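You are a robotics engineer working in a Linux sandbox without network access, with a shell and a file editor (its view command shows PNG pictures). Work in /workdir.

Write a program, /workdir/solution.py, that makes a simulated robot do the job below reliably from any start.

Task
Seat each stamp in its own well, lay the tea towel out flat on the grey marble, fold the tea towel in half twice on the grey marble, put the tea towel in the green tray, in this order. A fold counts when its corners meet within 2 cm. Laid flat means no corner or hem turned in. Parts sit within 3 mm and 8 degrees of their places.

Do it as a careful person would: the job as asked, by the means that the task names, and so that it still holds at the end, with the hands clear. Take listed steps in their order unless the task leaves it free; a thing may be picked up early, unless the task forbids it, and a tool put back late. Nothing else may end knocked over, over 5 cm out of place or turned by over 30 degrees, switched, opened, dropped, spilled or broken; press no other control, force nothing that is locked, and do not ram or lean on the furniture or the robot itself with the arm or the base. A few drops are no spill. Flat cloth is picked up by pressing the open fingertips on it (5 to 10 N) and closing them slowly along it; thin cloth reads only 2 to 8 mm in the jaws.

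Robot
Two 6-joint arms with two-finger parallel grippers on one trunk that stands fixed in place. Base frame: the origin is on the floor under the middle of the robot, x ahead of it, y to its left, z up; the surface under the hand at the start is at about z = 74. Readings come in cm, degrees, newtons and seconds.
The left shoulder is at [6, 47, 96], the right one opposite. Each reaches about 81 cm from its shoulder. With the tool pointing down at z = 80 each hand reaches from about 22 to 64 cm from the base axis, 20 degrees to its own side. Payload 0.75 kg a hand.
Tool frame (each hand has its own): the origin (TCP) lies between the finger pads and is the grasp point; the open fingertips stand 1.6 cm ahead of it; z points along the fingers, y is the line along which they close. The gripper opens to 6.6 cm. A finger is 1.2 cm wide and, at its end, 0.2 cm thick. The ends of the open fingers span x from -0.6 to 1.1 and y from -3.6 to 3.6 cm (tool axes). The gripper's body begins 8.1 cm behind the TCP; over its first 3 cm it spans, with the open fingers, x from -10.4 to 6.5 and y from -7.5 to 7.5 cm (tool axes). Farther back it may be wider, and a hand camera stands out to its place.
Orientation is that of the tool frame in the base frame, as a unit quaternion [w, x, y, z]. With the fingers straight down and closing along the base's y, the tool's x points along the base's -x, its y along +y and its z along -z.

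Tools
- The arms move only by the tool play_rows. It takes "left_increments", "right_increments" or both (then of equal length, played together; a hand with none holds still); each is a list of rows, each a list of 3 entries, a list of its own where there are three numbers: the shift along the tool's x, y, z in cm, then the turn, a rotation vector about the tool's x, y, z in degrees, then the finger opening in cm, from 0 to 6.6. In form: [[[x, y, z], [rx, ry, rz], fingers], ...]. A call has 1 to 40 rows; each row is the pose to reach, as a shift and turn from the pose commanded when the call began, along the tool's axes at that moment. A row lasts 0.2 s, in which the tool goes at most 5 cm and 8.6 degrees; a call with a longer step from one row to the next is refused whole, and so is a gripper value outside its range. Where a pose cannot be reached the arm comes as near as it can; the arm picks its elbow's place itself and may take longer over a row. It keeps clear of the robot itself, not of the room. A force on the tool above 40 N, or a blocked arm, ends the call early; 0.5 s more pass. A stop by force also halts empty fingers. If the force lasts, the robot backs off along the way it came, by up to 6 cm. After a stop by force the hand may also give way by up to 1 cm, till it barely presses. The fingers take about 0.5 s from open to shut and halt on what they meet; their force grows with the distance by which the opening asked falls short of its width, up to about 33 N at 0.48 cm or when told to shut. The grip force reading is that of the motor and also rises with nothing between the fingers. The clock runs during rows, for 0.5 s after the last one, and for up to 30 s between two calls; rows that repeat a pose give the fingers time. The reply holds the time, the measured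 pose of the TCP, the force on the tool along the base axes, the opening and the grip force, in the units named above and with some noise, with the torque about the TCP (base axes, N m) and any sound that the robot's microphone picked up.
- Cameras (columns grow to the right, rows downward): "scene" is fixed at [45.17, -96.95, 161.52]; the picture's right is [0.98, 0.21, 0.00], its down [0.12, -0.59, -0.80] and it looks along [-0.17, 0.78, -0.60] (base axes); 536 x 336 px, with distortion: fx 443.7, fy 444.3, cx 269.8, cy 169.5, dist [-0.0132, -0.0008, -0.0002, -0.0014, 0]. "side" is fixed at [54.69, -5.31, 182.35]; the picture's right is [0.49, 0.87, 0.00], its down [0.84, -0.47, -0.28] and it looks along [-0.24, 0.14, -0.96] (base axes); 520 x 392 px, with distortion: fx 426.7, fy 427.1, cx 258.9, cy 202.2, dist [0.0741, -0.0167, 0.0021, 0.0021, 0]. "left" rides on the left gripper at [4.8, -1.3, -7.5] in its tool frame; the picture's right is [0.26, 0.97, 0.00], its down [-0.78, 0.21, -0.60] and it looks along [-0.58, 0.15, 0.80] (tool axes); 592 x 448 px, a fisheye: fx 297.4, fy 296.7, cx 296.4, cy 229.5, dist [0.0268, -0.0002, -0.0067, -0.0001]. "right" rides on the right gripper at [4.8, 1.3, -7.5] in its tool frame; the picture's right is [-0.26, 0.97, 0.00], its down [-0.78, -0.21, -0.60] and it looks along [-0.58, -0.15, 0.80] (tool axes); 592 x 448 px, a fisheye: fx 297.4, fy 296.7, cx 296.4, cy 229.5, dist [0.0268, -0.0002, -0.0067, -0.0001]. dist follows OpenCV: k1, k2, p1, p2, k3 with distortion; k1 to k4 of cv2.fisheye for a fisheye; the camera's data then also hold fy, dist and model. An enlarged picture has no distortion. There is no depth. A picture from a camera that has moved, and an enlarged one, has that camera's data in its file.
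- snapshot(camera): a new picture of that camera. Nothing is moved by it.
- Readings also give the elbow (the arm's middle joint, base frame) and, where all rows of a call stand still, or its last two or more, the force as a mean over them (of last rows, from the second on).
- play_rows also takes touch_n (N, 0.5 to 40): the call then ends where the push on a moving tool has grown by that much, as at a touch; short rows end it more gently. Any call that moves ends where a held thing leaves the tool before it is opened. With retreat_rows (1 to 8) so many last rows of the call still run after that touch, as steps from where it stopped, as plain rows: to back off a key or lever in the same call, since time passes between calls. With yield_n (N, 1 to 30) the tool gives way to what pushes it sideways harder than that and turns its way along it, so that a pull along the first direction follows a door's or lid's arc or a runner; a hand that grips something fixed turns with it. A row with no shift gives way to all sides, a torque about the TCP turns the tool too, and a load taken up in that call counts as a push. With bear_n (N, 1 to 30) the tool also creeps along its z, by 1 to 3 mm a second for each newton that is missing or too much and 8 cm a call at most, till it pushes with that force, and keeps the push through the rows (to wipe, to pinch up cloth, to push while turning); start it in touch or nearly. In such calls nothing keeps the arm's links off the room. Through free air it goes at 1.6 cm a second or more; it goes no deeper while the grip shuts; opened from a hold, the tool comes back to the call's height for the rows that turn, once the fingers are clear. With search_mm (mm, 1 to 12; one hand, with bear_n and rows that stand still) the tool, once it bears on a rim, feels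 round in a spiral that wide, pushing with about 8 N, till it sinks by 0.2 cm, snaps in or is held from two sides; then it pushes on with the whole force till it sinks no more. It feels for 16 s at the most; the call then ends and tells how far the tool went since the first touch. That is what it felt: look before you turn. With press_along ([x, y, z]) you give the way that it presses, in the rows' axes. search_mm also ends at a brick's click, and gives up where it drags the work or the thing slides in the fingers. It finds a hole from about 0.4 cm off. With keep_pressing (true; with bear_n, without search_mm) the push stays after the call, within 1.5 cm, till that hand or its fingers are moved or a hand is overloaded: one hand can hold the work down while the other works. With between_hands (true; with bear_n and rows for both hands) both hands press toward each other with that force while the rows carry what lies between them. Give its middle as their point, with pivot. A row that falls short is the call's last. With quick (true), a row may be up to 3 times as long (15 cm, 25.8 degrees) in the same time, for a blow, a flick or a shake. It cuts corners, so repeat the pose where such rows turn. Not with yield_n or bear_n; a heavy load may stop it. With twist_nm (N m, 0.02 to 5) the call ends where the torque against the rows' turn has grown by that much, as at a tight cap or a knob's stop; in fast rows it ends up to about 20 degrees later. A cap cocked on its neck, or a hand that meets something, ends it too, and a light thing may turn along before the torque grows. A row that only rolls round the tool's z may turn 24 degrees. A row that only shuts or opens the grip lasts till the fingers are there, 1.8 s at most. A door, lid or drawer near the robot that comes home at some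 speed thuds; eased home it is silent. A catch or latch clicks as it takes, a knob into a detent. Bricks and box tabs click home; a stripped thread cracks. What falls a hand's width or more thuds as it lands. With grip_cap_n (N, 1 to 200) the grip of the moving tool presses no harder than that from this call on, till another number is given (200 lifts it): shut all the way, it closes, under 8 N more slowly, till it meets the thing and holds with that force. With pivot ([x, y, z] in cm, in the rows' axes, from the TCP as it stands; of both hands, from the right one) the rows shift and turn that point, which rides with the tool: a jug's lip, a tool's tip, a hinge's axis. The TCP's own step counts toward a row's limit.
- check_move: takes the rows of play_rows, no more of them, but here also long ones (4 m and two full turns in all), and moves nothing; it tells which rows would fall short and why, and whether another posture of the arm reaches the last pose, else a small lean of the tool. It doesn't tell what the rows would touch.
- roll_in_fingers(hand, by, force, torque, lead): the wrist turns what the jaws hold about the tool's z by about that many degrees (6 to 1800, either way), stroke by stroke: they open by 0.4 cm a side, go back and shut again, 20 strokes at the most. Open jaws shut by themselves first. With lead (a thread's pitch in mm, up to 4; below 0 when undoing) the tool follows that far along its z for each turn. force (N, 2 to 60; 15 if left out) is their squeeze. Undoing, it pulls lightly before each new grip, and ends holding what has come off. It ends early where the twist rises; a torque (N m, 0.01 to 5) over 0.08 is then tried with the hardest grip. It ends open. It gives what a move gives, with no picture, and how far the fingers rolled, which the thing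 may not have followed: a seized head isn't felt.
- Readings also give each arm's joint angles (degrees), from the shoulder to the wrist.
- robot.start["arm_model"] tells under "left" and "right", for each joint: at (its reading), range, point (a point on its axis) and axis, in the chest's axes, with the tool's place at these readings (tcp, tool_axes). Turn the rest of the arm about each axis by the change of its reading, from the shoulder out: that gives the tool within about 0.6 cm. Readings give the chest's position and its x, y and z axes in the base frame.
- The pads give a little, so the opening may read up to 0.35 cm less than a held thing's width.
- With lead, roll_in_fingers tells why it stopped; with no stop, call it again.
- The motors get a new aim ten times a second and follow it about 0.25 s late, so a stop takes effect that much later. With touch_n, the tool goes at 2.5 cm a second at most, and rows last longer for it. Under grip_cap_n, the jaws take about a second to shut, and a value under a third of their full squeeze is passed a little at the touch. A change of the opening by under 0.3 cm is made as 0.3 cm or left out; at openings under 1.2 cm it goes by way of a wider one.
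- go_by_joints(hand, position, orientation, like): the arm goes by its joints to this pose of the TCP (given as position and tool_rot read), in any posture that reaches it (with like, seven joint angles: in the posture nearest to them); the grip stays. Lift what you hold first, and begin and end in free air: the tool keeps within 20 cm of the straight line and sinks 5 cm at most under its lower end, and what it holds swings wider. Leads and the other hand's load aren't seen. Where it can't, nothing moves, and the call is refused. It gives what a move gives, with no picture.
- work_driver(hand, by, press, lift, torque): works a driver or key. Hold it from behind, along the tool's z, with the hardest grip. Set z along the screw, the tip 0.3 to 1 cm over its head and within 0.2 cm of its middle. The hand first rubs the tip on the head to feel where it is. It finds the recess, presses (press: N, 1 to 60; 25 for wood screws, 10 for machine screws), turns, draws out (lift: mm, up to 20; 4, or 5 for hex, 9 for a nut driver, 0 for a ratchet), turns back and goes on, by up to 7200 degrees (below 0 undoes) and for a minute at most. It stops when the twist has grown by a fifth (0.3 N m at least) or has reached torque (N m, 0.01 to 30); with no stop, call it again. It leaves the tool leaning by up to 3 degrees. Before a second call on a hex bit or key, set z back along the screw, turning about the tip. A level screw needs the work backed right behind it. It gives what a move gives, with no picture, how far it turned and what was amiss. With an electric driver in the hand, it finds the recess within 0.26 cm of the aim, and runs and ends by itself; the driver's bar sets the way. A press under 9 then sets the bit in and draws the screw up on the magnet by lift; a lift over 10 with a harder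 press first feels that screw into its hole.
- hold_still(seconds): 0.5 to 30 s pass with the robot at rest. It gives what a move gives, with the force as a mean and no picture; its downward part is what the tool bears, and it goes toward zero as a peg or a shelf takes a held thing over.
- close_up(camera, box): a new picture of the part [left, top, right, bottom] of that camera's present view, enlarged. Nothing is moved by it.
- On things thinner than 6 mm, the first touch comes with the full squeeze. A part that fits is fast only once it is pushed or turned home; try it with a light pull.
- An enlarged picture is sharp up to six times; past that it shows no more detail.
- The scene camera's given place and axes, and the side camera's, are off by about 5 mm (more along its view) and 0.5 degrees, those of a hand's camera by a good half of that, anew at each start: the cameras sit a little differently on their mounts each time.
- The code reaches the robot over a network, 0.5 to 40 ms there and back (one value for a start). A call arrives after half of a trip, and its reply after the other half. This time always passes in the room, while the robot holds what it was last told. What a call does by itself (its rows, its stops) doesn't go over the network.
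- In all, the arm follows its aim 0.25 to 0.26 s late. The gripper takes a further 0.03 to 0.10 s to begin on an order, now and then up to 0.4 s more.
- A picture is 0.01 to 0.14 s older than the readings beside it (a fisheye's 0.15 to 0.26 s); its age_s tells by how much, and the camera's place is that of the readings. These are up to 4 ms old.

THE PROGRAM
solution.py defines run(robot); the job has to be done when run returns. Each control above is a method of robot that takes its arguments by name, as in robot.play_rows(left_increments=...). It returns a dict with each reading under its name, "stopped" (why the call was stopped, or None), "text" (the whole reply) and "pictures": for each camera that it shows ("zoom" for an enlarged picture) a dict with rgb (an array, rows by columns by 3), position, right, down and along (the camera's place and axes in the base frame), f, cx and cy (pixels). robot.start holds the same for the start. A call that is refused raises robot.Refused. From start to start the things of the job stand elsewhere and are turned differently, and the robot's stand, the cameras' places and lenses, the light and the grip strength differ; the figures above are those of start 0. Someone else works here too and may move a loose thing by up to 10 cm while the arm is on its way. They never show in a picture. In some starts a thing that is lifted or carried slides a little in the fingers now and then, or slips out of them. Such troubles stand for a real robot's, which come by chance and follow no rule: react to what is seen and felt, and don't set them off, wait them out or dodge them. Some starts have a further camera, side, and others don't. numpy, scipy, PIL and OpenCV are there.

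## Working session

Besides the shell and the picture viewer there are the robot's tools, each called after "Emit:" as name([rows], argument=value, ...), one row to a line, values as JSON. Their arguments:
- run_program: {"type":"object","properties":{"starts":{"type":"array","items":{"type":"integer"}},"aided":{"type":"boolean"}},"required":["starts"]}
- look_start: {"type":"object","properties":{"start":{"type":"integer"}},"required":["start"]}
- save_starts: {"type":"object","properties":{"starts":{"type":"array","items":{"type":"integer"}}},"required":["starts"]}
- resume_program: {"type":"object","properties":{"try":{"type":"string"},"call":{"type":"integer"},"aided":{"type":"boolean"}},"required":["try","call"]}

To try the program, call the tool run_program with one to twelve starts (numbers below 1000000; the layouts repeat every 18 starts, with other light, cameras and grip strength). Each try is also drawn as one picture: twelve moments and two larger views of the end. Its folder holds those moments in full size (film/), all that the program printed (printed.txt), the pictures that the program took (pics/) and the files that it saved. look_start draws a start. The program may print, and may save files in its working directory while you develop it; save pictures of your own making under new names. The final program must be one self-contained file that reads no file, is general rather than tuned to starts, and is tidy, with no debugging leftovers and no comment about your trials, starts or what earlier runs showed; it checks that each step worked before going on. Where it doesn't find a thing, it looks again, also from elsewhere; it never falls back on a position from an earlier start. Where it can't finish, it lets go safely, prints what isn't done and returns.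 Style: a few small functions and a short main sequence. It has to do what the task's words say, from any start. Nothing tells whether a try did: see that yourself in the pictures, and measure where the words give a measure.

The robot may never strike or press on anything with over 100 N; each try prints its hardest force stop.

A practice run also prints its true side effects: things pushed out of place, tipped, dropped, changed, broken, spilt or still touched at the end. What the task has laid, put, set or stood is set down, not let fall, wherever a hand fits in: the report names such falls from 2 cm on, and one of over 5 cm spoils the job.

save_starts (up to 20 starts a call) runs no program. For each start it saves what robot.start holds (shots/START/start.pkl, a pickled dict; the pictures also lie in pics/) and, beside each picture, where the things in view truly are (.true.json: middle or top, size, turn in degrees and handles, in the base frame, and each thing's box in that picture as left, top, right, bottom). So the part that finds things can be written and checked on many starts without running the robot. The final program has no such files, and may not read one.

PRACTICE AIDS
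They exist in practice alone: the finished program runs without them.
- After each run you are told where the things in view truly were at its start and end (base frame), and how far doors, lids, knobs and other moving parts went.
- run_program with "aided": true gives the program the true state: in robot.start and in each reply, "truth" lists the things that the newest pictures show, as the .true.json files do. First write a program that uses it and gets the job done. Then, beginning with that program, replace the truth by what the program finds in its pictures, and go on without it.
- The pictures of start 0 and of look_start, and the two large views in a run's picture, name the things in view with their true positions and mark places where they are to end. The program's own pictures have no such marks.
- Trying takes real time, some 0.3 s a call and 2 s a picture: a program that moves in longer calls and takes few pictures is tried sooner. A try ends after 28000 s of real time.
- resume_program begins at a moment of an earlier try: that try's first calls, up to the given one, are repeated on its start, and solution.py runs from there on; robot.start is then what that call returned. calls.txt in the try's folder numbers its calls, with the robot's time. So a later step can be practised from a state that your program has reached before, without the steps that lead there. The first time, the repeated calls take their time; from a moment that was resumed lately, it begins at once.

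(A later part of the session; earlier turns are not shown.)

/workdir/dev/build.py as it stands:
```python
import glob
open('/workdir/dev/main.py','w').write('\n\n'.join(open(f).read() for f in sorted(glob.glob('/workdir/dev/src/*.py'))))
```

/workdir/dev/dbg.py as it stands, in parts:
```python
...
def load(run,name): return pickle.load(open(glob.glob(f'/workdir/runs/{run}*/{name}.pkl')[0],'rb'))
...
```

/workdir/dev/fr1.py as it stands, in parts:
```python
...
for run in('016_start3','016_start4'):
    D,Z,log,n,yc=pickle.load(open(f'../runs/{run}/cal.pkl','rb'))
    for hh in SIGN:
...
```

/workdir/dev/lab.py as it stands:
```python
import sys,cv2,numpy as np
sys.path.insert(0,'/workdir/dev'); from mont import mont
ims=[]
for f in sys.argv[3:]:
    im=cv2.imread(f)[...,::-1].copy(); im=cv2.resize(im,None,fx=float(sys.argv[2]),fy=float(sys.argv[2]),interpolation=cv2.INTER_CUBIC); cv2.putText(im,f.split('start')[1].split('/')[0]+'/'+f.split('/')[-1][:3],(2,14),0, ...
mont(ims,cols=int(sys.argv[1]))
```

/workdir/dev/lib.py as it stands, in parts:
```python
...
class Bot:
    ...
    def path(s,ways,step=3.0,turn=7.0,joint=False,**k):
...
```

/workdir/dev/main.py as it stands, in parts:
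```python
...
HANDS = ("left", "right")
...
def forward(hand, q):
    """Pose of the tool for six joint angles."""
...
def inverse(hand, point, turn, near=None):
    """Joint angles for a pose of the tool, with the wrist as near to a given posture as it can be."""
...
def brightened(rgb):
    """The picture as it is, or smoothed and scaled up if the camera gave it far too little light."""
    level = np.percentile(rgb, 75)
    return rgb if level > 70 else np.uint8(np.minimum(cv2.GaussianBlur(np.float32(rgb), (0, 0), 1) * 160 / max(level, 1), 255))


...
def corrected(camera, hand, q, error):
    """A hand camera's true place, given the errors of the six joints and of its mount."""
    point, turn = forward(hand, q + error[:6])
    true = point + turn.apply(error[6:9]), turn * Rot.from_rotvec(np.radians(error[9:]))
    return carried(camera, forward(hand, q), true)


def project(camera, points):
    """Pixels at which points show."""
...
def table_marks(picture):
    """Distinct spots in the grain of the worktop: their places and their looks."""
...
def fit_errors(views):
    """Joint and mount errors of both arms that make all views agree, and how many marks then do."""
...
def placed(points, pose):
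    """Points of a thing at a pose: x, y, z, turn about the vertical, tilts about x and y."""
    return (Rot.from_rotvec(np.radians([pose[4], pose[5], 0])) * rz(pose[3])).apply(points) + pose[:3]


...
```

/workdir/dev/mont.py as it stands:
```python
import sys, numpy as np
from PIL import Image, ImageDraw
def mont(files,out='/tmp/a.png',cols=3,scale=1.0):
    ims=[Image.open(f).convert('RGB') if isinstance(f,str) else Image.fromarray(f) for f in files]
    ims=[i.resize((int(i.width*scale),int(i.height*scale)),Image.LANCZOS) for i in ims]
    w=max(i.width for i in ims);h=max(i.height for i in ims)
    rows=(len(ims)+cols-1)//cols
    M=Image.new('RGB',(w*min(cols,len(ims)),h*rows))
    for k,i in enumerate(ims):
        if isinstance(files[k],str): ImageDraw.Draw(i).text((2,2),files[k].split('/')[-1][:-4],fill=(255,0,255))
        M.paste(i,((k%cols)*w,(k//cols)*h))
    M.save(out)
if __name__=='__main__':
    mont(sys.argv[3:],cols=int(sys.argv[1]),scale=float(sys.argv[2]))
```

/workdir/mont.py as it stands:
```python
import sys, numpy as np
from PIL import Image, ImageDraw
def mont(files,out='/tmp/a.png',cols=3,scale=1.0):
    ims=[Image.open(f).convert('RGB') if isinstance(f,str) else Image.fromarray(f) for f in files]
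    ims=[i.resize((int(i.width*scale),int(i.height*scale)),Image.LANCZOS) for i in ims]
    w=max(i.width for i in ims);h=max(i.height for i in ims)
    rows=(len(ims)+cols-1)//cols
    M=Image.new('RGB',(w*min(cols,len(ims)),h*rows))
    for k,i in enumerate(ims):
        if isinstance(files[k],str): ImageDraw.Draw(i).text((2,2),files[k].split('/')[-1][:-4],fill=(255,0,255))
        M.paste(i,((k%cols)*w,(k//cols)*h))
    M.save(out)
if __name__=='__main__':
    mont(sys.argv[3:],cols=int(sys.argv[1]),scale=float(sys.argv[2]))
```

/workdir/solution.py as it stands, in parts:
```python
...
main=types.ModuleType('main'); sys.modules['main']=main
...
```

```bash
cd /workdir; cat dev/src/e_cloth.py
```

```text
# ---------------------------------------------------------------- handling cloth

TIPS = vec(0.25, 0, FINGERTIP)
INWARD = {"left": -90, "right": 90}
INSET = 1.2
OVER_BODY = 11
BLUE_LENGTH = LENGTH - WHITE_STRIPE
SPAN = BLUE_LENGTH - 2 * INSET
PATIENCE = 720  # seconds within which an untidy result is done anew
LAST_ROUND = 850  # seconds within which another go at spreading is begun


def box(middle, half):
    return np.array([at(middle + np.multiply(half, signs), TABLE) for signs in itertools.product((-1, 0, 1), repeat=2)])


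def out_of_view(arms, hand, pose, points):
    """By how many pixels points would lie outside of the picture or behind the fingertips, with the tool at this pose."""
    camera = carried(arms.camera(hand), arms.pose(hand), pose)
    tips = project(camera, pose[0] + pose[1].apply([[1.1, -3.3, FINGERTIP], [1.1, 3.3, FINGERTIP]]))
    spots = project(camera, points)
    return max(0, -3 * spots.min(), (spots[:, 1] - np.polyval(np.polyfit(*tips.T, 1), spots[:, 0])).max())


def overlook(arms, hand, points, yaw=0):
    """A picture of these points, from as low and as nearly overhead as will show them best."""
    centre, yaw, views = points.mean(0)[:2], yaw + 15 * SIGN[hand], []
    for height, back in itertools.product(range(87, 130, 5), range(-2, 24, 3)):
        place = at(centre - back * way(yaw) - max(height - 93, 0) / 2.5 * way(heading(hand, centre)), height)
        turn = upright(hand, place, yaw)
        if room(hand, place, turn) >= 5 and place[0] > 10:
            views.append((out_of_view(arms, hand, (place, turn), points), place, turn))
            if views[-1][0] == 0:
                break
    if not views:
        raise Trouble("there is no place to look from")
    arms.fingers(hand, OPEN)
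    arms.jump(hand, *min(views, key=lambda view: view[0])[1:])
    return arms.look(hand, points)


def find_tray(arms, near):
    for offset in ((0, 0), (0, 0), (0, 14), (0, -16), (0, -32)):
        seen = see_tray(overlook(arms, "left", box(near + offset, TRAY / 2 + 3), -90))
        if seen and np.abs(seen[1] - TRAY).max() < 1.5:
            return seen[0], seen[2]
        near = seen[0] if seen else near
    raise Trouble("the green tray was not found")


class Site:
    """Where the marble and the tray are, and the stretch of marble that the tray leaves free."""

    def __init__(self, arms):
        arms.park("right")
        sightings = []
        for y in (15, 30, 0, -15):
            sightings.append(see_marble(overlook(arms, "left", box(vec(41, y), MARBLE / 2 + 2))))
            self.marble, contrast = max(sightings, key=lambda seen: seen[1])
            if contrast > 0.12:
                break
        self.tray, self.tray_turn = find_tray(arms, self.marble + [0, 32])
        self.edge = self.marble[0] - MARBLE[0] / 2 - 2
        self.low = self.marble[1] - MARBLE[1] / 2
        rim = placed(box(vec(0, 0), TRAY / 2 - [1, 0]), np.r_[self.tray, 0, self.tray_turn, 0, 0])[:, 1].min()
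        self.middle = min(self.low + LENGTH / 2 + 1.3, (self.low + rim) / 2)

    def off_tray(self, places):
        """How far outside of the tray's rim places are."""
        return (np.abs((places - self.tray) @ np.transpose([way(self.tray_turn), way(self.tray_turn + 90)])) - TRAY / 2).max(-1)

    def is_open(self, spot):
        """Whether the fingers can come down on the worktop here."""
        return spot[0] > self.edge + 5.6 and spot[1] > self.low + 0.3 and self.off_tray(spot) > 1


def survey(arms, site, beyond=0.5):
    """The towel as it lies on the marble, and up to some cm beyond that on the board."""
    if not holds_cloth(arms, "right"):
        arms.park("right")
    pictures = [overlook(arms, "left", box(site.marble + [side * 10.5, -beyond / 2], (10.5, (MARBLE[1] + beyond) / 2 + 1))) for side in (-1, 1)]
    return Towel(pictures, site.marble - MARBLE / 2 - [6, beyond], site.marble + MARBLE / 2 + 6)


def tips_at(hand, point, yaw=None, lean=0, toward=None):
    """The stop of a path that has the fingertips at a point."""
    turn = upright(hand, point + [0, 0, FINGERTIP], yaw, lean, toward)
    return point - turn.apply(TIPS), turn, None


def tips_of(pose):
    return pose[0] + pose[1].apply(TIPS)


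def yaw_of(turn):
    """The yaw that a tool would have if it were set upright."""
    x, y, _, _ = turn.as_quat()
    return wrap(2 * np.degrees(np.arctan2(-x, y)))


def lean_of(turn):
    return np.degrees(np.arccos(min(-turn.apply([0, 0, 1])[2], 1)))


def carry(arms, paths, step=2.0, **options):
    """Follow paths with cloth in the hands."""
    if not arms.follow(paths, step, **options):
        raise Trouble("the arms were held up")
    if not all(holds_cloth(arms, hand) for hand in paths):
        raise Trouble("the towel slipped out of the fingers")


def holds_cloth(arms, hand):
    return arms.grip[hand] == 0 and arms.gap(hand) > 0.07


def pinch_turn(hand, spot, yaw, towards, least=0, most=40):
    """The most upright turn, leaning toward one of these bearings, with which the fingertips reach a spot."""
    turns = (tool(yaw, lean, toward) for lean in np.arange(least, most + 1, 2) for toward in towards)
    return next((turn for turn in turns if room(hand, at(spot, TABLE) - turn.apply(TIPS), turn) >= 4), None)


def come_down(arms, hand, spot, turn, width, astride=0):
    """Bring the open fingertips just over a spot. Unless they are to stand astride something so many cm high,
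    they come down shut and open at the bottom, which pushes overhanging folds aside."""
    point = at(spot - 0.3 * way(heading(hand, spot)), TABLE + 0.6 + astride) - turn.apply(TIPS)
    over = point + [0, 0, 5]
    high = at(over, max(arms.goal(hand)[0][2], over[2]))
    coming = turn if room(hand, high, turn) >= 3 else upright(hand, high, yaw_of(turn))
    arms.follow({hand: [(high, coming, width if astride else 0.6), (over, turn, None)]})
    if not arms.sink(hand, point, 1.3 + astride):
        raise Trouble("the fingers met something beside the towel")
    arms.fingers(hand, width, width)


def levelled(arms, hand):
    """Motor angles that roll the hand until its fingertips stand equally low."""
    point, turn = arms.motor_pose(hand)
    return inverse(hand, point, turn * Rot.from_rotvec([arms.pose(hand)[1].apply([0, 1, 0])[2], 0, 0]), arms.sent[hand])


def pinch(arms, hands, force, wait=5):
    """Press the open fingertips evenly on the cloth, and close them along it."""
    press = dict(bear_n=force, press_along=unit(sum(arms.goal(hand)[1].inv().apply([0, 0, -1]) for hand in hands)).tolist())
    arms.send({hand: [np.r_[arms.sent[hand], arms.grip[hand]]] * wait for hand in hands}, **press)
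    for _ in range(3):
        if all(abs(arms.pose(hand)[1].apply([0, 1, 0])[2]) < 0.003 for hand in hands):
            break
        arms.send({hand: [np.r_[levelled(arms, hand), arms.grip[hand]]] * 2 for hand in hands}, **press)
    for _ in range(3):
        if arms.send({hand: [np.r_[arms.sent[hand], share * arms.gap(hand)] for share in (0.67, 0.33, 0, 0)] for hand in hands}, **press):
            break
    arms.grip.update(dict.fromkeys(hands, 0))


def lift(arms, hands, by=3):
    """Raise the pinched cloth a little. False if a hand comes up empty."""
    arms.follow({hand: [(arms.goal(hand)[0] + [0, 0, by], None, None)] for hand in hands}, step=1)
    for hand in HANDS:
        arms.recover_aim(hand)
    return all(holds_cloth(arms, hand) for hand in hands)


def pick_up(arms, hand, spot, turn, width, astride=0):
    """Pinch the cloth at a spot and lift it. False if the hand comes up empty."""
    come_down(arms, hand, spot, turn, width, astride)
    pinch(arms, [hand], min(2 * width, 10), 5 + round(4 * astride))
    return lift(arms, [hand])


def slide(arms, hand, spot, shift):
    """Press on the towel with shut fingers, and draw it a little way along."""
    start, stop = at(spot, TABLE - 0.2), at(spot + shift, TABLE - 0.2)
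    arms.park(OTHER[hand])
    arms.fingers(hand, 0)
    arms.jump(hand, *tips_at(hand, start + [0, 0, 10])[:2])
    arms.follow({hand: [tips_at(hand, point) for point in (start + [0, 0, 2], start, stop, stop + [0, 0, 3])]}, step=1.2)
    arms.follow({hand: [(*tips_at(hand, stop + [0, 0, 12])[:2], OPEN)]})


def let_go(arms, *hands, ahead=(0, 0)):
    """Open the fingers and draw them off the cloth, over the edge that they held."""
    def stop(hand, by, lean):
        return tips_at(hand, tips_of(arms.goal(hand)) + by, yaw_of(arms.goal(hand)[1]), lean)[:2]
    arms.follow({hand: [(None, None, 2.0)] * 3 + [(*stop(hand, at(ahead, 1.2), lean_of(arms.goal(hand)[1])), None)] for hand in hands}, step=0.8)
    arms.follow({hand: [(*stop(hand, vec(0, -3 * SIGN[hand], 8), 10), OPEN)] for hand in hands})


def set_down(arms, site):
    """Lower whatever the hands still hold onto the marble, and open them."""
    holding = [hand for hand in HANDS if holds_cloth(arms, hand)]
    for hand in HANDS:
        if hand not in holding:
            arms.follow({hand: [(None, None, 3.0), (at(arms.goal(hand)[0], max(arms.goal(hand)[0][2], 88)), None, OPEN)]})
            arms.park(hand)
    if holding:
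        places = {"left": vec(38, site.middle + 8), "right": vec(34, site.low + 10)}
        arms.follow({hand: [tips_at(hand, at(places[hand], z), INWARD[hand]) for z in (100, TABLE + 5)] for hand in holding})
        let_go(arms, *holding)


# ---------------------------------------------------------------- spreading the towel

def long_hem_grip(corner, width):
    """Spot and yaw for fingers that close across the long hem at a corner."""
    return corner.place + INSET * corner.along + (width / 2 - 0.5) * corner.across, bearing(corner.along)


def short_hem_grip(corner, width):
    """The same across the short hem, which needs only a narrow strip to lie free."""
    return corner.place + (width / 2 - 0.7) * corner.along + 0.95 * corner.across, bearing(corner.across) - 10


def reach_for(site, hand, spot, yaw):
    """Spot and turn for a pinch; None if that is out of reach."""
    yaw = heading(hand, spot) + np.clip(wrap(yaw - heading(hand, spot)), -167, 167)
    turn = pinch_turn(hand, spot, yaw, [yaw, yaw + 180])
    return (spot, turn) if turn is not None and site.is_open(spot) else None


def take_corner(arms, site, hand, near, reach, suits, grip=long_hem_grip, senses=(1, -1)):
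    """Pick up the best corner that a close look shows within some cm of a place; gives it, or None."""
    for width in (3.4 if grip is short_hem_grip else 3.9, 4.4, 5.0):
        for _ in range(3):
            picture = view_from_above(arms, hand, near, 89 + reach / 2, 0, box(near, reach + 6))
            corners = [c for c in Towel([picture], near - reach - 8, near + reach + 8).corners(senses)
                       if c.score > 0.4 and norm(c.place - near) < reach and suits(c) and reach_for(site, hand, *grip(c, width))]
            if not corners:
                return None
            corner, centred = corners[0], norm(corners[0].place - near) < 4
            near, reach = corner.place, 5
            if centred:
                break
        if pick_up(arms, hand, *reach_for(site, hand, *grip(corner, width)), width) and arms.gap(hand) > 0.135:
            return corner
        arms.fingers(hand, OPEN)
    return None


def take_first_corner(arms, site, towel):
    """Pick the towel up with the left hand by a corner from which the short hem runs to the left of the long one."""
    def suits(corner):
        return corner.score > 0.47 and corner.sense > 0
    heaped = len(towel.places) < 0.35 * LENGTH * WIDTH * SCALE ** 2
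    leads = [(1.1 if heaped else 0.6, towel.outline[site.off_tray(towel.outline).argmax()])]
    leads += [corner[:2] for corner in towel.corners() if suits(corner)]
    places = [place for _, place in sorted(leads, key=lambda lead: -lead[0]) if norm(place - SHOULDER["left"][:2]) < 70][:3]
    return any(take_corner(arms, site, "left", place, 7, suits, short_hem_grip, [1] if heaped else [1, -1]) for place in places)


def take_fold(arms, site, towel, hand, nearness):
    """Pinch the heaped towel as near to something as the hand can."""
    for spot in sorted(towel.inner(), key=nearness)[:300]:
        grip = site.off_tray(spot) > 3 and reach_for(site, hand, spot, heading(hand, spot))
        if grip:
            arms.jump(hand, *tips_at(hand, at(spot, TABLE + 14))[:2])
            return pick_up(arms, hand, *grip, 5.5, astride=1.4)
    return False


def pull_off_tray(arms, site, towel):
    """Hold the tray back with the left hand while the right hand draws the towel off its rim."""
    def distance(spot):
        return norm(spot - SHOULDER["right"][:2])
    spot = min(towel.inner(), key=distance)
    if distance(spot) > 65:
        slide(arms, "left", spot, (62 - distance(spot)) * way(heading("right", spot)))
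        towel = survey(arms, site)
    arms.park("left")
    if not take_fold(arms, site, towel, "right", distance):
        raise Trouble("the towel could not be drawn off the tray")
    wall = at(site.tray + (TRAY[1] / 2 - 2.2) * way(site.tray_turn + 90), TRAY_FLOOR)
    arms.jump("left", *tips_at("left", wall + [0, 0, 10], site.tray_turn - 90)[:2])
    arms.follow({"left": [tips_at("left", wall + [0, 0, z], site.tray_turn - 90) for z in (3, 0.3)]}, step=1.2)
    arms.follow({"right": [tips_at("right", vec(site.edge + x, site.low + y, TABLE + 6)) for x, y in ((13, 5), (11, -14))]}, step=1.5)
    arms.shift("left", vec(0, 0, 12))
    site.tray, site.tray_turn = find_tray(arms, site.tray)
    arms.park("left")
    carry(arms, {"right": [tips_at("right", vec(site.edge + x, site.low + y, TABLE + z)) for x, y, z in ((10, -4, 14), (18, 14, 12), (22, 9, 2))]})
    let_go(arms, "right")


def trail(arms, site, spin=-42):
    """The left hand lets the towel hang, and draws its lower end up over the worktop's edge; gives about where that end lies."""
    start = vec(site.edge - 2.5, np.clip(site.low + 3, -8, -2))
    here, turn = arms.goal("left")
    before = wrap(yaw_of(turn) - heading("left", here))

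    def held(place, z, share=1):
        return tips_at("left", at(place, TABLE + z), heading("left", place) + before + share * (spin - before))
    arms.park("right")
    rise = [held(here, z, 0) for z in (22, 40) if TABLE + z > here[2]]
    carry(arms, {"left": rise + [held(start + [out, 0], 54, share) for out, share in ((12, 0), (5, 0.5), (0, 1))]}, step=3)
    arms.wait(1)
    carry(arms, {"left": [held(start + offset, z) for offset, z in (((0, 0), 45), ((12, 5.6), 42), ((34.5, 28), 31))]})
    return start + [13, 10]


def shake_out(arms, site, towel):
    """Lift the heap straight up by any fold, and lay it down trailing, which brings out a corner."""
    if not take_fold(arms, site, towel, "left", site.off_tray):
        raise Trouble("the towel could not be picked up")
    trail(arms, site, 0)
    carry(arms, {"left": [tips_at("left", vec(48, site.middle + 6, TABLE + 4), INWARD["left"])]})
    let_go(arms, "left")


def take_tip(arms, site, near):
    """The right hand pinches the towel a little inside of the tip that trails farthest behind the left hand."""
    for width in (3.4, 4.4, 5.4):
        picture = view_from_above(arms, "right", near, 95, 0, box(near, 19))
        towel = Towel([picture], np.maximum(near - 21, [0, site.low - 0.5]), near + 21)
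        near = towel.outline[norm(towel.outline - arms.goal("left")[0][:2]).argmax()]
        inward = unit(towel.places[norm(towel.places - near) < 8].mean(0) - near)
        grips = (reach_for(site, "right", spot, heading("right", spot)) for spot in near + np.outer((4.6, 6, 7.5), inward))
        grip = next(filter(None, grips), None)
        if grip and pick_up(arms, "right", *grip, width, astride=0.3):
            return
        arms.fingers("right", OPEN)
    raise Trouble("the trailing tip of the towel was not caught")


def stretch(arms, right, most, yaws):
    """Hang the towel between the hands and part them until it is taut; gives their distance then."""
    def apart(pose):
        return norm(tips_of(pose("left")) - tips_of(pose("right")))

    def halfway(hand):
        point, turn = arms.goal(hand)
        return tips_at(hand, at((point + ends[hand]) / 2, TABLE + 24), yaws[hand] + wrap(yaw_of(turn) - yaws[hand]) / 2)
    first = np.clip(apart(arms.pose) - 1, 26, most - 5)
    ends = {"right": right, "left": right + [0, first, 0]}
    carry(arms, {hand: [halfway(hand), tips_at(hand, ends[hand], yaws[hand])] for hand in HANDS})
    lags = []
    for span in np.linspace(first, most, int((most - first) / 1.4) + 2)[1:]:
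        carry(arms, {"left": [tips_at("left", right + [0, span, 0], yaws["left"])], "right": [(None, None, None)]})
        lags.append(span - apart(arms.pose))
        if lags[-1] > min(lags) + 0.8:
            break
    return apart(arms.pose)


def over_edge(depth, reach):
    """Distances from the worktop's edge, and heights, that draw cloth hanging so deep up over that edge."""
    return [(4, depth + 3), (-4, depth + 2), (-4, max(depth - 3.5, OVER_BODY)), (3, max(depth - 6, OVER_BODY)), (reach - 10, 4.4), (reach, 1.4)]


def carry_edge(arms, site, right, span, path, yaws, line=90, **options):
    """Take what is stretched between the hands along distances from the worktop's edge, heights and perhaps leans."""
    def stop(hand, x, z, lean=0):
        place = vec(site.edge + x, right) + span * way(line) * (hand == "left")
        return tips_at(hand, at(place, TABLE + max(z, 3.6 * (site.off_tray(place) < 2))), yaws[hand], lean)
    carry(arms, {hand: [stop(hand, *stage) for stage in path] for hand in HANDS}, **options)


def lay_diagonal(arms, site):
    """Lay the towel down double along the diagonal from the corner that the left hand keeps; gives where that is."""
    take_tip(arms, site, trail(arms, site))
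    right, yaws = site.low + 3, {"left": -60, "right": 90}
    span = stretch(arms, vec(site.edge + 8, right, TABLE + 33), 45.5, yaws) - 0.6
    carry_edge(arms, site, right, span, over_edge(23.5, 33.5), yaws)
    let_go(arms, "right")
    return tips_of(arms.goal("left"))[:2]


def take_long_edge(arms, site):
    """The right hand takes the other end of the long edge whose corner the left hand holds.
    False, with both hands empty, if that end does not come to lie on top."""
    def suits(corner):
        chord = kept - corner.place
        return corner.score > 0.48 and corner.sense < 0 and 36 < norm(chord) < 46 and corner.along @ unit(chord) > 0.8
    kept = lay_diagonal(arms, site)
    near = kept + 42 * way(-122)
    towel = Towel([overlook(arms, "right", box(near + [9, 6], 16), 30)], np.maximum(near - 12, [0, site.low - 0.5]), near + 28)
    tip = next(filter(suits, towel.corners()), None)
    on_top = tip and abs(towel.stripe_way(kept - [6, 24], tip.across, 5) @ tip.across) > 0.8
    if on_top and take_corner(arms, site, "right", tip.place, 5, suits):
        return True
    let_go(arms, "left")
    return False


def long_edge(site, towel):
    """Two corners with a whole long edge between them, if the hands can reach them."""
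    corners = [corner for corner in towel.corners() if corner.score > 0.6]
    edges = []
    for left, right in itertools.permutations(corners, 2):
        edge, chord = {"right": right, "left": left}, left.place - right.place
        if (abs(norm(chord) - BLUE_LENGTH) < 2.5 and chord[1] > 20 and min(right.along @ unit(chord), -left.along @ unit(chord)) > 0.9
                and right.sense != left.sense and all(reach_for(site, hand, *long_hem_grip(edge[hand], 3.9)) for hand in HANDS)):
            edges.append(edge)
    return max(edges, key=lambda edge: min(corner.score for corner in edge.values()), default=None)


def lay_flat(arms, site, outward, yaws):
    """Lay the towel down by the long edge that the hands hold, with the same face up as where they took it.
    Toward the robot that takes a brisk pull, so that the lower hem trails when it lands."""
    right = site.middle - LENGTH / 2 + INSET
    span = stretch(arms, vec(site.edge + (8 if outward else 30), right, TABLE + 33), SPAN + 0.3, yaws) - 0.6
    if outward:
        carry_edge(arms, site, right, span, over_edge(26.5, 35), yaws)
    else:
        carry_edge(arms, site, right + 1.4, span, [(41, 33, 52)], yaws, step=1.2)
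        arms.wait(1.5)
        carry_edge(arms, site, right + 1.4, span, [(35, 30, 42), (28.5, 25.5, 32), (22, 18, 20), (15.5, 9.5, 8)], yaws, step=14, quick=True)
        carry_edge(arms, site, site.low + 1.4, span, [(9.0, 1.5)], yaws, line=91.8)
    let_go(arms, *HANDS, ahead=(2 if outward else -1.5, 0))


def open_further(arms, site, towel):
    """Do what brings the towel nearer to lying flat."""
    edge = long_edge(site, towel)
    if edge:
        if not all(take_corner(arms, site, hand, corner.place, 4, lambda seen: seen.sense == corner.sense) for hand, corner in edge.items()):
            raise Trouble("the corners of the towel were not caught")
        lay_flat(arms, site, edge["right"].sense > 0, INWARD)
    elif not take_first_corner(arms, site, towel):
        shake_out(arms, site, towel)
    elif take_long_edge(arms, site):
        lay_flat(arms, site, False, {"left": -10, "right": 90})


def spread(arms, site):
    """Lay the towel out flat; gives how it then lies."""
    on_tray = True
    while True:
        towel = survey(arms, site)
        if towel.misfit(BLUE_LENGTH, WIDTH) < (1.6 if arms.read["time"] < PATIENCE else 2.5):
            return towel
        if arms.read["time"] > LAST_ROUND:
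            raise Trouble("the towel could not be laid flat")
        try:
            on_tray = on_tray and site.off_tray(towel.places).min() < -0.5
            (pull_off_tray if on_tray else open_further)(arms, site, towel)
        except Trouble as trouble:
            print(f"{trouble}; starting anew")
            set_down(arms, site)
```

```bash
cd /workdir; cat dev/src/d_clothsee.py
```

```text
# ---------------------------------------------------------------- seeing marble, tray and towel

MARBLE, TRAY, TRAY_RIM, TRAY_FLOOR = vec(38, 50), vec(27, 20.5), TABLE + 2.2, TABLE + 0.4
LENGTH, WIDTH, BLUE_STRIPE, WHITE_STRIPE = 44.0, 30.2, 3.2, 1.2
WORKTOP = vec(12, -40), vec(72, 80)
SCALE = 6

Corner = namedtuple("Corner", "score place along across sense")


def disc(radius):
    return cv2.getStructuringElement(cv2.MORPH_ELLIPSE, (2 * round(radius * SCALE) + 1,) * 2)


def largest(mask):
    parts, count = ndimage.label(mask)
    return parts == 1 + np.argmax(np.bincount(parts.ravel(), minlength=2)[1:])


def rectangle(places):
    """Middle, size and bearing of the long side of the smallest rectangle round some places."""
    middle, size, angle = cv2.minAreaRect(np.float32(places[:, :2]))
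    return vec(*middle), vec(max(size), min(size)), wrap(angle + 90 * (size[1] > size[0]), 180)


def see_marble(picture):
    """Middle of the marble, as the oblong with the best border of grey against wood, and that border's contrast."""
    points = grid(*WORKTOP, TABLE, SCALE)
    rgb = redraw(picture, points)
    warmth = np.where(rgb.max(2) > 40, np.clip(-blueness(rgb), -0.05, 0.45), 0.15)
    rows, columns = np.int32(MARBLE * SCALE)
    border = np.pad(np.pad(np.zeros((rows - 2 * SCALE, columns - 2 * SCALE)), SCALE, constant_values=-1), SCALE, constant_values=1)
    contrast = cv2.filter2D(warmth, -1, border - border.mean() * np.abs(border) / np.abs(border).mean()) / (border > 0).sum()
    return points[np.unravel_index(contrast.argmax(), contrast.shape)][:2], contrast.max()


def see_tray(picture):
    """Middle, size and bearing of the largest green thing; None if there is none."""
    points = grid(*WORKTOP, TRAY_RIM, SCALE)
    red, green, blue = np.moveaxis(np.log(cv2.GaussianBlur(redraw(picture, points), (0, 0), 1) + np.float32(8)), 2, 0)
    mask = ndimage.binary_opening((green - red > 0.17) & (blue - green < 0.3 * (green - red)), disc(0.2))
    mask &= largest(cv2.dilate(np.uint8(mask), disc(1.5)))
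    return rectangle(points[mask]) if mask.sum() > 60 * SCALE ** 2 else None


class Towel:
    """The towel on the worktop, between two corners of a box, as pictures of equal bands of that box show it."""

    def __init__(self, pictures, low, high, height=TABLE):
        self.points = grid(low, high, height + 0.1, SCALE)
        bands = map(redraw, pictures, np.array_split(self.points, len(pictures)))
        self.rgb = cv2.GaussianBlur(np.vstack(list(bands)), (0, 0), 0.7)
        level = np.log(self.rgb + np.float32(8))
        tint = np.minimum(level[..., 2] - level[..., 0], 3 * (level[..., 2] - level[..., 1]))
        grey = (np.abs(tint) < 0.25) & (self.rgb.min(2) > 40)
        cast, light = (np.median(values[grey]) if grey.any() else 0 for values in (tint, self.rgb.max(2)))
        self.hidden = ndimage.binary_opening((self.rgb.max(2) <= 0.45 * light) & (tint < cast + 0.4), disc(0.4))
        blue = ndimage.binary_opening((tint > cast + 0.25) & (level[..., 1] > level[..., 0]) & ~self.hidden, disc(0.3))
        self.shape = ndimage.binary_fill_holes(largest(cv2.morphologyEx(np.uint8(blue), cv2.MORPH_CLOSE, disc(1.2))))
        self.blue = blue & self.shape
        self.places = self.points[self.shape][:, :2]
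        if len(self.places) < 5 * SCALE ** 2:
            raise Trouble("the towel is not where it was expected")
        self.edge = max(cv2.findContours(np.uint8(self.shape), cv2.RETR_EXTERNAL, cv2.CHAIN_APPROX_NONE)[0], key=len)[:, 0, ::-1]
        self.outline = self.points[tuple(self.edge.T)][:, :2]

    def inner(self):
        """Places well inside of its outline."""
        return self.points[cv2.erode(np.uint8(self.shape), disc(2)) > 0][::7, :2]

    def corners(self, senses=(1, -1)):
        """What looks most like corners of its blue part, best first, with the ways along the long and the short side.
        The sense is 1 where the short side runs to the left of the long one."""
        u, v = np.meshgrid(np.arange(-2.9, 7, 0.4), np.arange(-1.9, 4, 0.4), indexing="ij")
        inside = (u > 0) & (v > 0)
        stripe = inside & (u % (BLUE_STRIPE + WHITE_STRIPE) < BLUE_STRIPE)
        near = np.exp(-np.hypot(u, v) / 4)
        weights = sum(share * part * near / near[part].sum() for share, part in ((1, stripe), (-0.3, inside & ~stripe), (-1.5, ~inside)))
        blue = np.pad(np.float32(self.blue), 9 * SCALE)
        covered = np.pad(np.float32(self.shape | self.hidden), 9 * SCALE, constant_values=1)
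        turns, scores = list(itertools.product(range(0, 360, 6), senses)), []
        for angle, sense in turns:
            offsets = np.int32(np.round(SCALE * (u[..., None] * way(angle) + v[..., None] * way(angle + 90 * sense) + 9)))
            scores.append(sum(image[tuple(np.moveaxis(self.edge[:, None] + offsets[part], 2, 0))] @ weights[part]
                              for image, part in ((blue, inside), (covered, ~inside))))
        scores, places, found = np.array(scores), self.outline, []
        while scores.max() > 0.3:
            turn, spot = np.unravel_index(scores.argmax(), scores.shape)
            angle, sense = turns[turn]
            found.append(Corner(scores.max(), places[spot], way(angle), way(angle + 90 * sense), sense))
            scores[:, norm(places - places[spot]) < 4] = 0
        return found

    def frame(self, facing=90):
        """Middle and size of the rectangle round its blue part, and the ways along the long and the short side."""
        middle, size, angle = rectangle(self.places)
        angle = wrap(angle - facing, 180) + facing
        return middle, size, way(angle), way(angle - 90)

    def quadrilateral(self, facing=90):
        """Where straight lines along its four sides meet, in order round it, a long side first."""
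        middle, size, along, across = self.frame(facing)
        lines = []
        for out, (reach, half) in zip((along, across, -along, -across), itertools.cycle((size / 2, size[::-1] / 2))):
            side = way(bearing(out) + 90)
            depth, place = (self.outline - middle) @ out, (self.outline - middle) @ side
            near = (depth > max(reach - 4, 0)) & (np.abs(place) < half - 2)
            slope, offset = np.polyfit(place[near], depth[near], 1) if near.sum() > 10 else (0, reach)
            lines.append(np.r_[out - slope * side, offset])
        return np.array([middle + np.linalg.solve([a[:2], b[:2]], [a[2], b[2]]) for a, b in zip(lines, np.roll(lines, -1, 0))])

    def misfit(self, length, width):
        """By how many cm, at worst, it differs from a whole rectangle of this size."""
        tips = self.quadrilateral()
        sides = norm(np.roll(tips, -1, 0) - tips) - [length, width, length, width]
        bulges = [cv2.pointPolygonTest(np.float32(tips), place.tolist(), True) for place in self.outline[::3]]
        return max(np.abs(sides).max() / 1.3, np.abs(bulges).max(), max(norm(self.outline - tip).min() for tip in tips))

    def colours(self, places):
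        rows, columns = np.moveaxis((places - self.points[0, 0, :2]) * SCALE, -1, 0).astype(np.float32)
        return np.log(cv2.remap(self.rgb, columns, rows, cv2.INTER_LINEAR) + np.float32(8))

    def hem_end(self):
        """1 if, lying flat, it has its white hem at the left end, else -1."""
        a, b, c, d = self.quadrilateral()
        unlike = []
        for ends, out in (((a, d), unit(a - b)), ((b, c), unit(b - a))):
            line = np.linspace(*ends, 60)[3:-3, None]
            beyond, stripe = (self.colours(line + np.outer(start + vec(0.4, 0.6, 0.8), out)) for start in (0, -BLUE_STRIPE - WHITE_STRIPE))
            unlike.append(np.abs(beyond - stripe).mean())
        return 1 if unlike[0] < unlike[1] else -1

    def stripe_way(self, point, roughly, within=12):
        """The way in which the stripes run near a point."""
        smooth = cv2.GaussianBlur(np.float32(self.blue), (0, 0), 2)
        slopes = np.gradient(smooth, axis=0) + 1j * np.gradient(smooth, axis=1)
        near = (norm(self.points[..., :2] - point) < within) & (cv2.erode(np.uint8(self.shape), disc(1)) > 0)
        angle = np.degrees(np.angle(-(slopes[near] ** 2).sum())) / 2
        return way(bearing(roughly) + wrap(angle - bearing(roughly), 180))

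    def skew(self):
        """By how many degrees its stripes are turned to the left from square to its long sides."""
        a, b, c, d = self.quadrilateral()
        return np.degrees(np.arcsin(unit(a - b + d - c) @ self.stripe_way(self.places.mean(0), [1, 0], LENGTH)))

    def white_stripe(self, point, along):
        """The place on the middle line of the white stripe that is nearest to a point."""
        offsets = self.points[self.blue][:, :2] - point
        phases = offsets[norm(offsets) < 6.6] @ along * 2 * np.pi / (BLUE_STRIPE + WHITE_STRIPE)
        taper = np.cos(norm(offsets[norm(offsets) < 6.6]) / 6.6 * np.pi / 2)
        return point + along * np.angle(-taper @ np.exp(1j * phases)) * (BLUE_STRIPE + WHITE_STRIPE) / (2 * np.pi)

    def end_of(self, point, out):
        """Where a line from a point leaves it."""
        band = self.places[np.abs((self.places - point) @ way(bearing(out) + 90)) < 2.2]
        if len(band) < 5 * SCALE ** 2:
            raise Trouble("the towel is no longer where it was")
        return point + out * np.percentile((band - point) @ out, 99)
```

```bash
cd /workdir; cat runs/084_start218/pics/053_zoom.json | tr -d ' \n' | cut -c1-700; echo; cat dev/lib.py | head -50; ls runs/084_start218/pics | grep -v -E "png|[a-z]\.json" | head; grep -n "def " dev/dbg.py; nproc
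```

```text
{"position":[46.6,-13.57,99.29],"right":[-0.4342,0.9,0.0389],"down":[0.6423,0.279,0.7139],"along":[0.6316,0.3349,-0.6992],"f":378.6,"cx":303.1,"cy":529.9,"age_s":0.155}

import numpy as np, time, pickle, cv2
from scipy.spatial.transform import Rotation as Rot
SHOULDER={'left':np.array([6.,47,96]),'right':np.array([6.,-47,96])}
SIGN={'left':-1,'right':1}; OTHER={'left':'right','right':'left'}
UPPER,FORE,HAND,CRANK=30.58,30.0,19.97,11.25
LIMITS=np.array([[-175,175],[-104,70],[2,178],[-175,175],[-105,126],[-175,175.]])
TABLE=74.0
def A(*a): return np.array(a,float)
def unit(v):
    v=np.asarray(v,float); return v/max(np.linalg.norm(v),1e-9)
def rz(a): return Rot.from_euler('z',a,degrees=True)
def ry(a): return Rot.from_euler('y',a,degrees=True)
def wrap(a,period=360): return (a+period/2)%period-period/2
def tool(yaw,lean=0,toward=None):
    toward=yaw if toward is None else toward
    return rz(toward)*ry(-lean)*rz(yaw-toward)*ry(180)
def heading(h,p):
    d=np.asarray(p)[:2]-SHOULDER[h][:2]; return np.degrees(np.arctan2(d[1],d[0]))
def fk(h,q):
    s=SIGN[h]; B=rz(s*q[0]); F=B*ry(q[1]+q[2]); R=F*rz(s*q[3])*ry(q[4])*rz(s*q[5])
    return SHOULDER[h]+(B*ry(q[1]+CRANK)).apply([0,0,UPPER])+F.apply([0,0,FORE])+R.apply([0,0,HAND]),R
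def ik(h,p,R,near=None):
    s=SIGN[h]; w=np.asarray(p,float)-R.apply([0,0,HAND])-SHOULDER[h]; d=np.linalg.norm(w)
    hd=np.degrees(np.arctan2(w[1],w[0])); tip=np.degrees(np.arctan2(np.hypot(w[0],w[1]),w[2]))
    a=np.degrees(np.arccos(np.clip((UPPER**2+d*d-FORE**2)/(2*UPPER*d),-1,1))); c=np.degrees(np.arccos(np.clip((FORE**2+d*d-UPPER**2)/(2*FORE*d),-1,1)))
    q2=tip-a-CRANK; M=((rz(hd)*ry(tip+c)).inv()*R).as_matrix()
    roll=np.degrees(np.arctan2(M[1,2],M[0,2])); bend=np.degrees(np.arccos(np.clip(M[2,2],-1,1)))
    best=None
    for r,b in((roll,bend),(wrap(roll+180),-bend)):
        N=(rz(r)*ry(b)).inv().as_matrix()@M
        q=A(s*hd,q2,tip+c-q2,s*r,b,s*np.degrees(np.arctan2(N[1,0],N[0,0])))
        cost=abs(q[3]) if near is None else np.abs(q-near)[3:].sum()
        if best is None or cost<best[0]: best=cost,q
    return best[1]
def room(q):
    return -1e3 if q is None else min((q-LIMITS[:,0]).min(),(LIMITS[:,1]-q).min(),q[2]-CRANK-12)
def lean_for(h,p,yaw=None,least=0,margin=4):
    hd=heading(h,p); yaw=hd if yaw is None else yaw
    for l in range(least,120,2):
        R=tool(yaw,l,hd)
        if room(ik(h,p,R))>=margin: return R
    print('unreachable',h,p); return tool(yaw,least,hd)
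class Bot:
    def __init__(s,robot):
        s.robot=robot; s.r=dict(robot.start)
        if 'left_position' not in s.r: s.r.update(robot.hold_still(seconds=0.5))
        s.grip={h:(min(6.6,s.r[h+'_finger_gap']) if s.r[h+'_grasp_force']<5 else 0.0) for h in SIGN}
        s.cmd={h:s.pose(h) for h in SIGN}; s.t0=time.time(); s.log=[]
    def pose(s,h):
        q=s.r[h+'_tool_rot']
9:def call(self,control,**k):
15:def show(a,tag,*hs):
17:def thing(src,name):
20:def keep(name,obj): pickle.dump(obj,open(name+'.pkl','wb'))
21:def load(run,name): return pickle.load(open(glob.glob(f'/workdir/runs/{run}*/{name}.pkl')[0],'rb'))
22:def quiet():
24:def draw(pic,solids,pose,spots=None):
32:def save(tag,im):
34:def short(v):
43:def trace(*names):
45:        def wrapf(f,n):
46:            def g(*a,**k):
55:def watch_fits():
57:    def fo(picture,solids,spots,g,f):
61:def watch_moves():
63:    def lo(s,h,p,R,**k):
67:    def ph(a,seat,turn):
72:def ncalls():
76:    def __init__(s,robot): s._r=robot; s.start=robot.start; s.Refused=robot.Refused
77:    def __getattr__(s,n):
79:        def g(**k):
83:def checkpoint(a,tag,**extra):
86:def begin(robot):
95:def corners(a):
97:def towel(a,tag=''):
99:def shot(a,tag,pic):
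102:def look(s,*x,**k):
107:def draw_towel(T,C=None,true=None):
115:def tray(a,tag=''):
117:def variant(name):
122:def survey_dbg(a,yc,tag):
126:def P(h,p,yaw=None,g=None): return (p,upright(h,p,yaw),g)
127:def meet(a):
129:def pinch2(a,h,spot,turn,width,force=6):
137:def TP(h,p,yaw=None,g=None):
141:def watch_cloth():
143:    def after(name,f):
145:        def g(*a,**k):
151:    def tw(A):
154:    def cd(A,a,r): SPOT[a[1]]=(a[2],a[4]); print('spot',a[2].round(1),'yaw',round(yaw_of(a[3])),'z miss',round(tips_of(A.pose(a[1]))[2]-74,1))
156:    def hook(tag,ends=None):
164:    def pin(A,a,r):
179:    def sv(A,a,r):
185:    def init(s,pic,low,high,height=TABLE):
192:def corner_gap(a):
195:def watch_carry():
197:    def g(a,paths,*x,**k):
200:def flat_state(a,site,run,n):
203:def st(a,tag): t=thing(a,'tea towel'); print('   ',tag,t and str(t['own_corners']).replace(', ',','),t and t['top_z'],corner_gap(a))
204:def leaned(p,yaw,lean,toward): R=tool(yaw,lean,toward); return (p-R.apply(TIPS),R,None)
205:def tips(a,h): p,R=a.goal(h); return p+R.apply(TIPS)
206:def watch_sink():
208:    def s(a,h,*x,**k):
212:def watch_fold2(a):
215:    def ridge(tag):
218:    def scene(tag):
221:    def hook(tag,ends=None):
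226:    def carry_line(arms,span,stages,*x,**k):
2
```

```bash
cd /workdir; sed -n '/def watch_fits/,/^def [a-z_]*(/p' dev/dbg.py | head -60; for s in 150 230; do ls runs/084_start$s/pics/*.png | xargs -n1 basename | sed 's/.png//; s/_zoom/z/; s/_right/r/; s/_left/l/' | tr '\n' ' '; echo; done
```

```text
def watch_fits():
    _fo=main.fit_outline
    def fo(picture,solids,spots,g,f):
        r=_fo(picture,solids,spots,g,f); n=save('fit',draw(picture,solids,r[0],spots)); keep(f'dbg/{n:03d}',(picture,g,f)); print('     fit',n,r[0],round(r[1],2),'moved',r[0]-g[0]); return r
    main.fit_outline=fo

def watch_moves():
000l 000r 000_scene 000_side 004l 008l 011l 015l 018l 022l 027r 030r 034r 037r 041r 044r 050r 053z 057r 060z 070z 086z 090z 094z 103z 119z 122z 126r 129r 133z 142z 157z 160z 164z 173z 187z 190z 194z 200r 204z 207z 216z 230z 233z 237z 245z 258z 261z 265r 268r 271r 274r 277r 281r 284z 287z 293r 297z 300z 308r 312z 315r 318r 321r 324r 328r 331r 334z 337z 343r 347z 350z 358z 372z 375z 378r 382z 385r 388r 391z 394r 
000l 000r 000_scene 000_side 004l 008l 011l 015l 018l 022l 027r 030r 034r 037r 041r 044r 050r 053z 058r 061z 065z 072r 075z 079z 089z 104z 108z 112r 115r 119z 128z 143z 146z 150z 159z 170z 188r 192z 195z 204z 215z 229z 232z 236z 244z 258z 262z 265z 273z 287z 291z 294z 297z 303r 307z 310r 313r 316r 319r 323r 326r 329z 335r 338z 342z 350z 362z 365z 368z 371z 378r 381z 384r 387z 393r 396z 400z 403z 411z 425z 428z 431r 434z 437r 441r 444r 447z 455z 459z 465z 469z 472z 492z 514z 517z 542z 546z 558z 562z 565z 568z 593z 598z 622z 627z 638z 
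```

```bash
cd /workdir; cat > dev/off.py <<'EOF'
"""offline pictures of a run with the calibration redone"""
import sys,json,glob,pickle,os,warnings; warnings.filterwarnings('ignore')
sys.path.insert(0,'/workdir/dev')
import numpy as np, cv2, main
from main import *
from mont import mont
S=pickle.load(open('/workdir/shots/150/start.pkl','rb'))
def mount(h):
    w,x,y,z=S[h+'_tool_rot']; R=Rot.from_quat([x,y,z,w]); c=S['pictures'][h]
    return R.inv().apply(np.array(c['position'])-S[h+'_position']), R.inv().apply(np.array([c['right'],c['down'],c['along']]))
MOUNT={h:mount(h) for h in HANDS}
def raw(f):
    c=json.load(open(f[:-4]+'.json')); c={k:(np.array(v) if isinstance(v,list) else v) for k,v in c.items()}
    c['rgb']=brightened(cv2.imread(f)[...,::-1].copy()); return c
def motor(c,h):
    p,M=MOUNT[h]; R=Rot.align_vectors(np.array([c['right'],c['down'],c['along']]),M)[0]
    P=c['position']-R.apply(p); return inverse(h,P,R)
def calib(d):
    k=d+'/cal.pkl'
    if os.path.exists(k): return pickle.load(open(k,'rb'))
    fs=[f for f in sorted(glob.glob(d+'/pics/*.png')) if not os.path.basename(f).startswith('000')][:12]
    views=[]
    for f in fs:
        h='left' if 'left' in f else 'right'; c=raw(f); views.append((h,motor(c,h),c,table_marks(c)))
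    e,n=fit_errors(views); pickle.dump((e,n),open(k,'wb')); return e,n
def pic(d,n,h='right'):
    f=glob.glob(f'{d}/pics/{n:03d}_*.png')[0]; c=raw(f); e=calib(d)[0][HANDS.index(h)]; q=motor(c,h)
    out=corrected(c,h,q,e); out['tool']=forward(h,q+e[:6]); return out
def draw(p,solids,pose,spots=None,tag=''):
    im=np.ascontiguousarray(p['rgb']).copy()
    if spots is not None:
        for s in spots: cv2.circle(im,(int(s[0]),int(s[1])),1,(0,255,0),-1)
    for s in solids:
        c=project(p,placed(s,pose)); cv2.polylines(im,[np.int32(cv2.convexHull(np.float32(c)))],True,(0,0,255),1)
    cv2.putText(im,tag,(2,24),0,0.8,(255,0,0),2); return im
LAST=[None]
_fo=main.fit_outline
def fo(picture,solids,spots,g,f):
    r=_fo(picture,solids,spots,g,f); LAST[0]=(picture,solids,r[0],spots); return r
main.fit_outline=fo
np.set_printoptions(precision=2,suppress=True,linewidth=200)
EOF
cat > /tmp/t.py <<'EOF'
import sys; sys.path.insert(0,'/workdir/dev')
from off import *
for s in sys.argv[1:]:
    d=f'/workdir/runs/084_start{s}'; e,n=calib(d); print(s,n,e[1])
EOF
python3 dev/build.py; time (python3 /tmp/t.py 218 219 & python3 /tmp/t.py 150 230; wait)
```

```text
150 5347 [-0.51 -0.42  0.68  2.29 -0.4   3.03  0.18  0.09  0.25 -0.07 -0.22  0.02]
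230 5698 [ 0.37  0.27 -0.6  -0.09 -0.12  0.37  0.1   0.11 -0.15 -0.01 -0.15  0.  ]
218 3542 [ 0.15  0.34 -0.76 -0.23 -0.34  2.29  0.05  0.13  0.24  0.2   0.05  0.01]
219 4805 [-1.06 -0.42  0.76  3.93 -0.59 -2.95  0.13  0.36 -0.29 -0.04 -0.17 -0.02]
real	0m24.152s
user	0m45.798s
sys	0m0.808s
```

```bash
cd /workdir; P=runs/084_start230/pics; Q=runs/084_start150/pics; python3 dev/lab.py 6 0.42 $P/053_zoom.png $P/061_zoom.png $P/065_zoom.png $P/079_zoom.png $P/089_zoom.png $P/104_zoom.png $P/159_zoom.png $P/170_zoom.png $P/297_zoom.png $P/329_zoom.png $P/342_zoom.png $P/350_zoom.png $P/362_zoom.png $P/365_zoom.png $P/368_zoom.png $P/371_zoom.png $P/387_zoom.png $P/403_zoom.png  $P/411_zoom.png $P/425_zoom.png $Q/053_zoom.png $Q/060_zoom.png $Q/070_zoom.png $Q/086_zoom.png $Q/194_zoom.png $Q/284_zoom.png $Q/287_zoom.png $Q/300_zoom.png $Q/337_zoom.png $Q/375_zoom.png; python3 -c "
from PIL import Image; print(Image.open('/tmp/a.png').size)"
```

```text
(1494, 1245)
```

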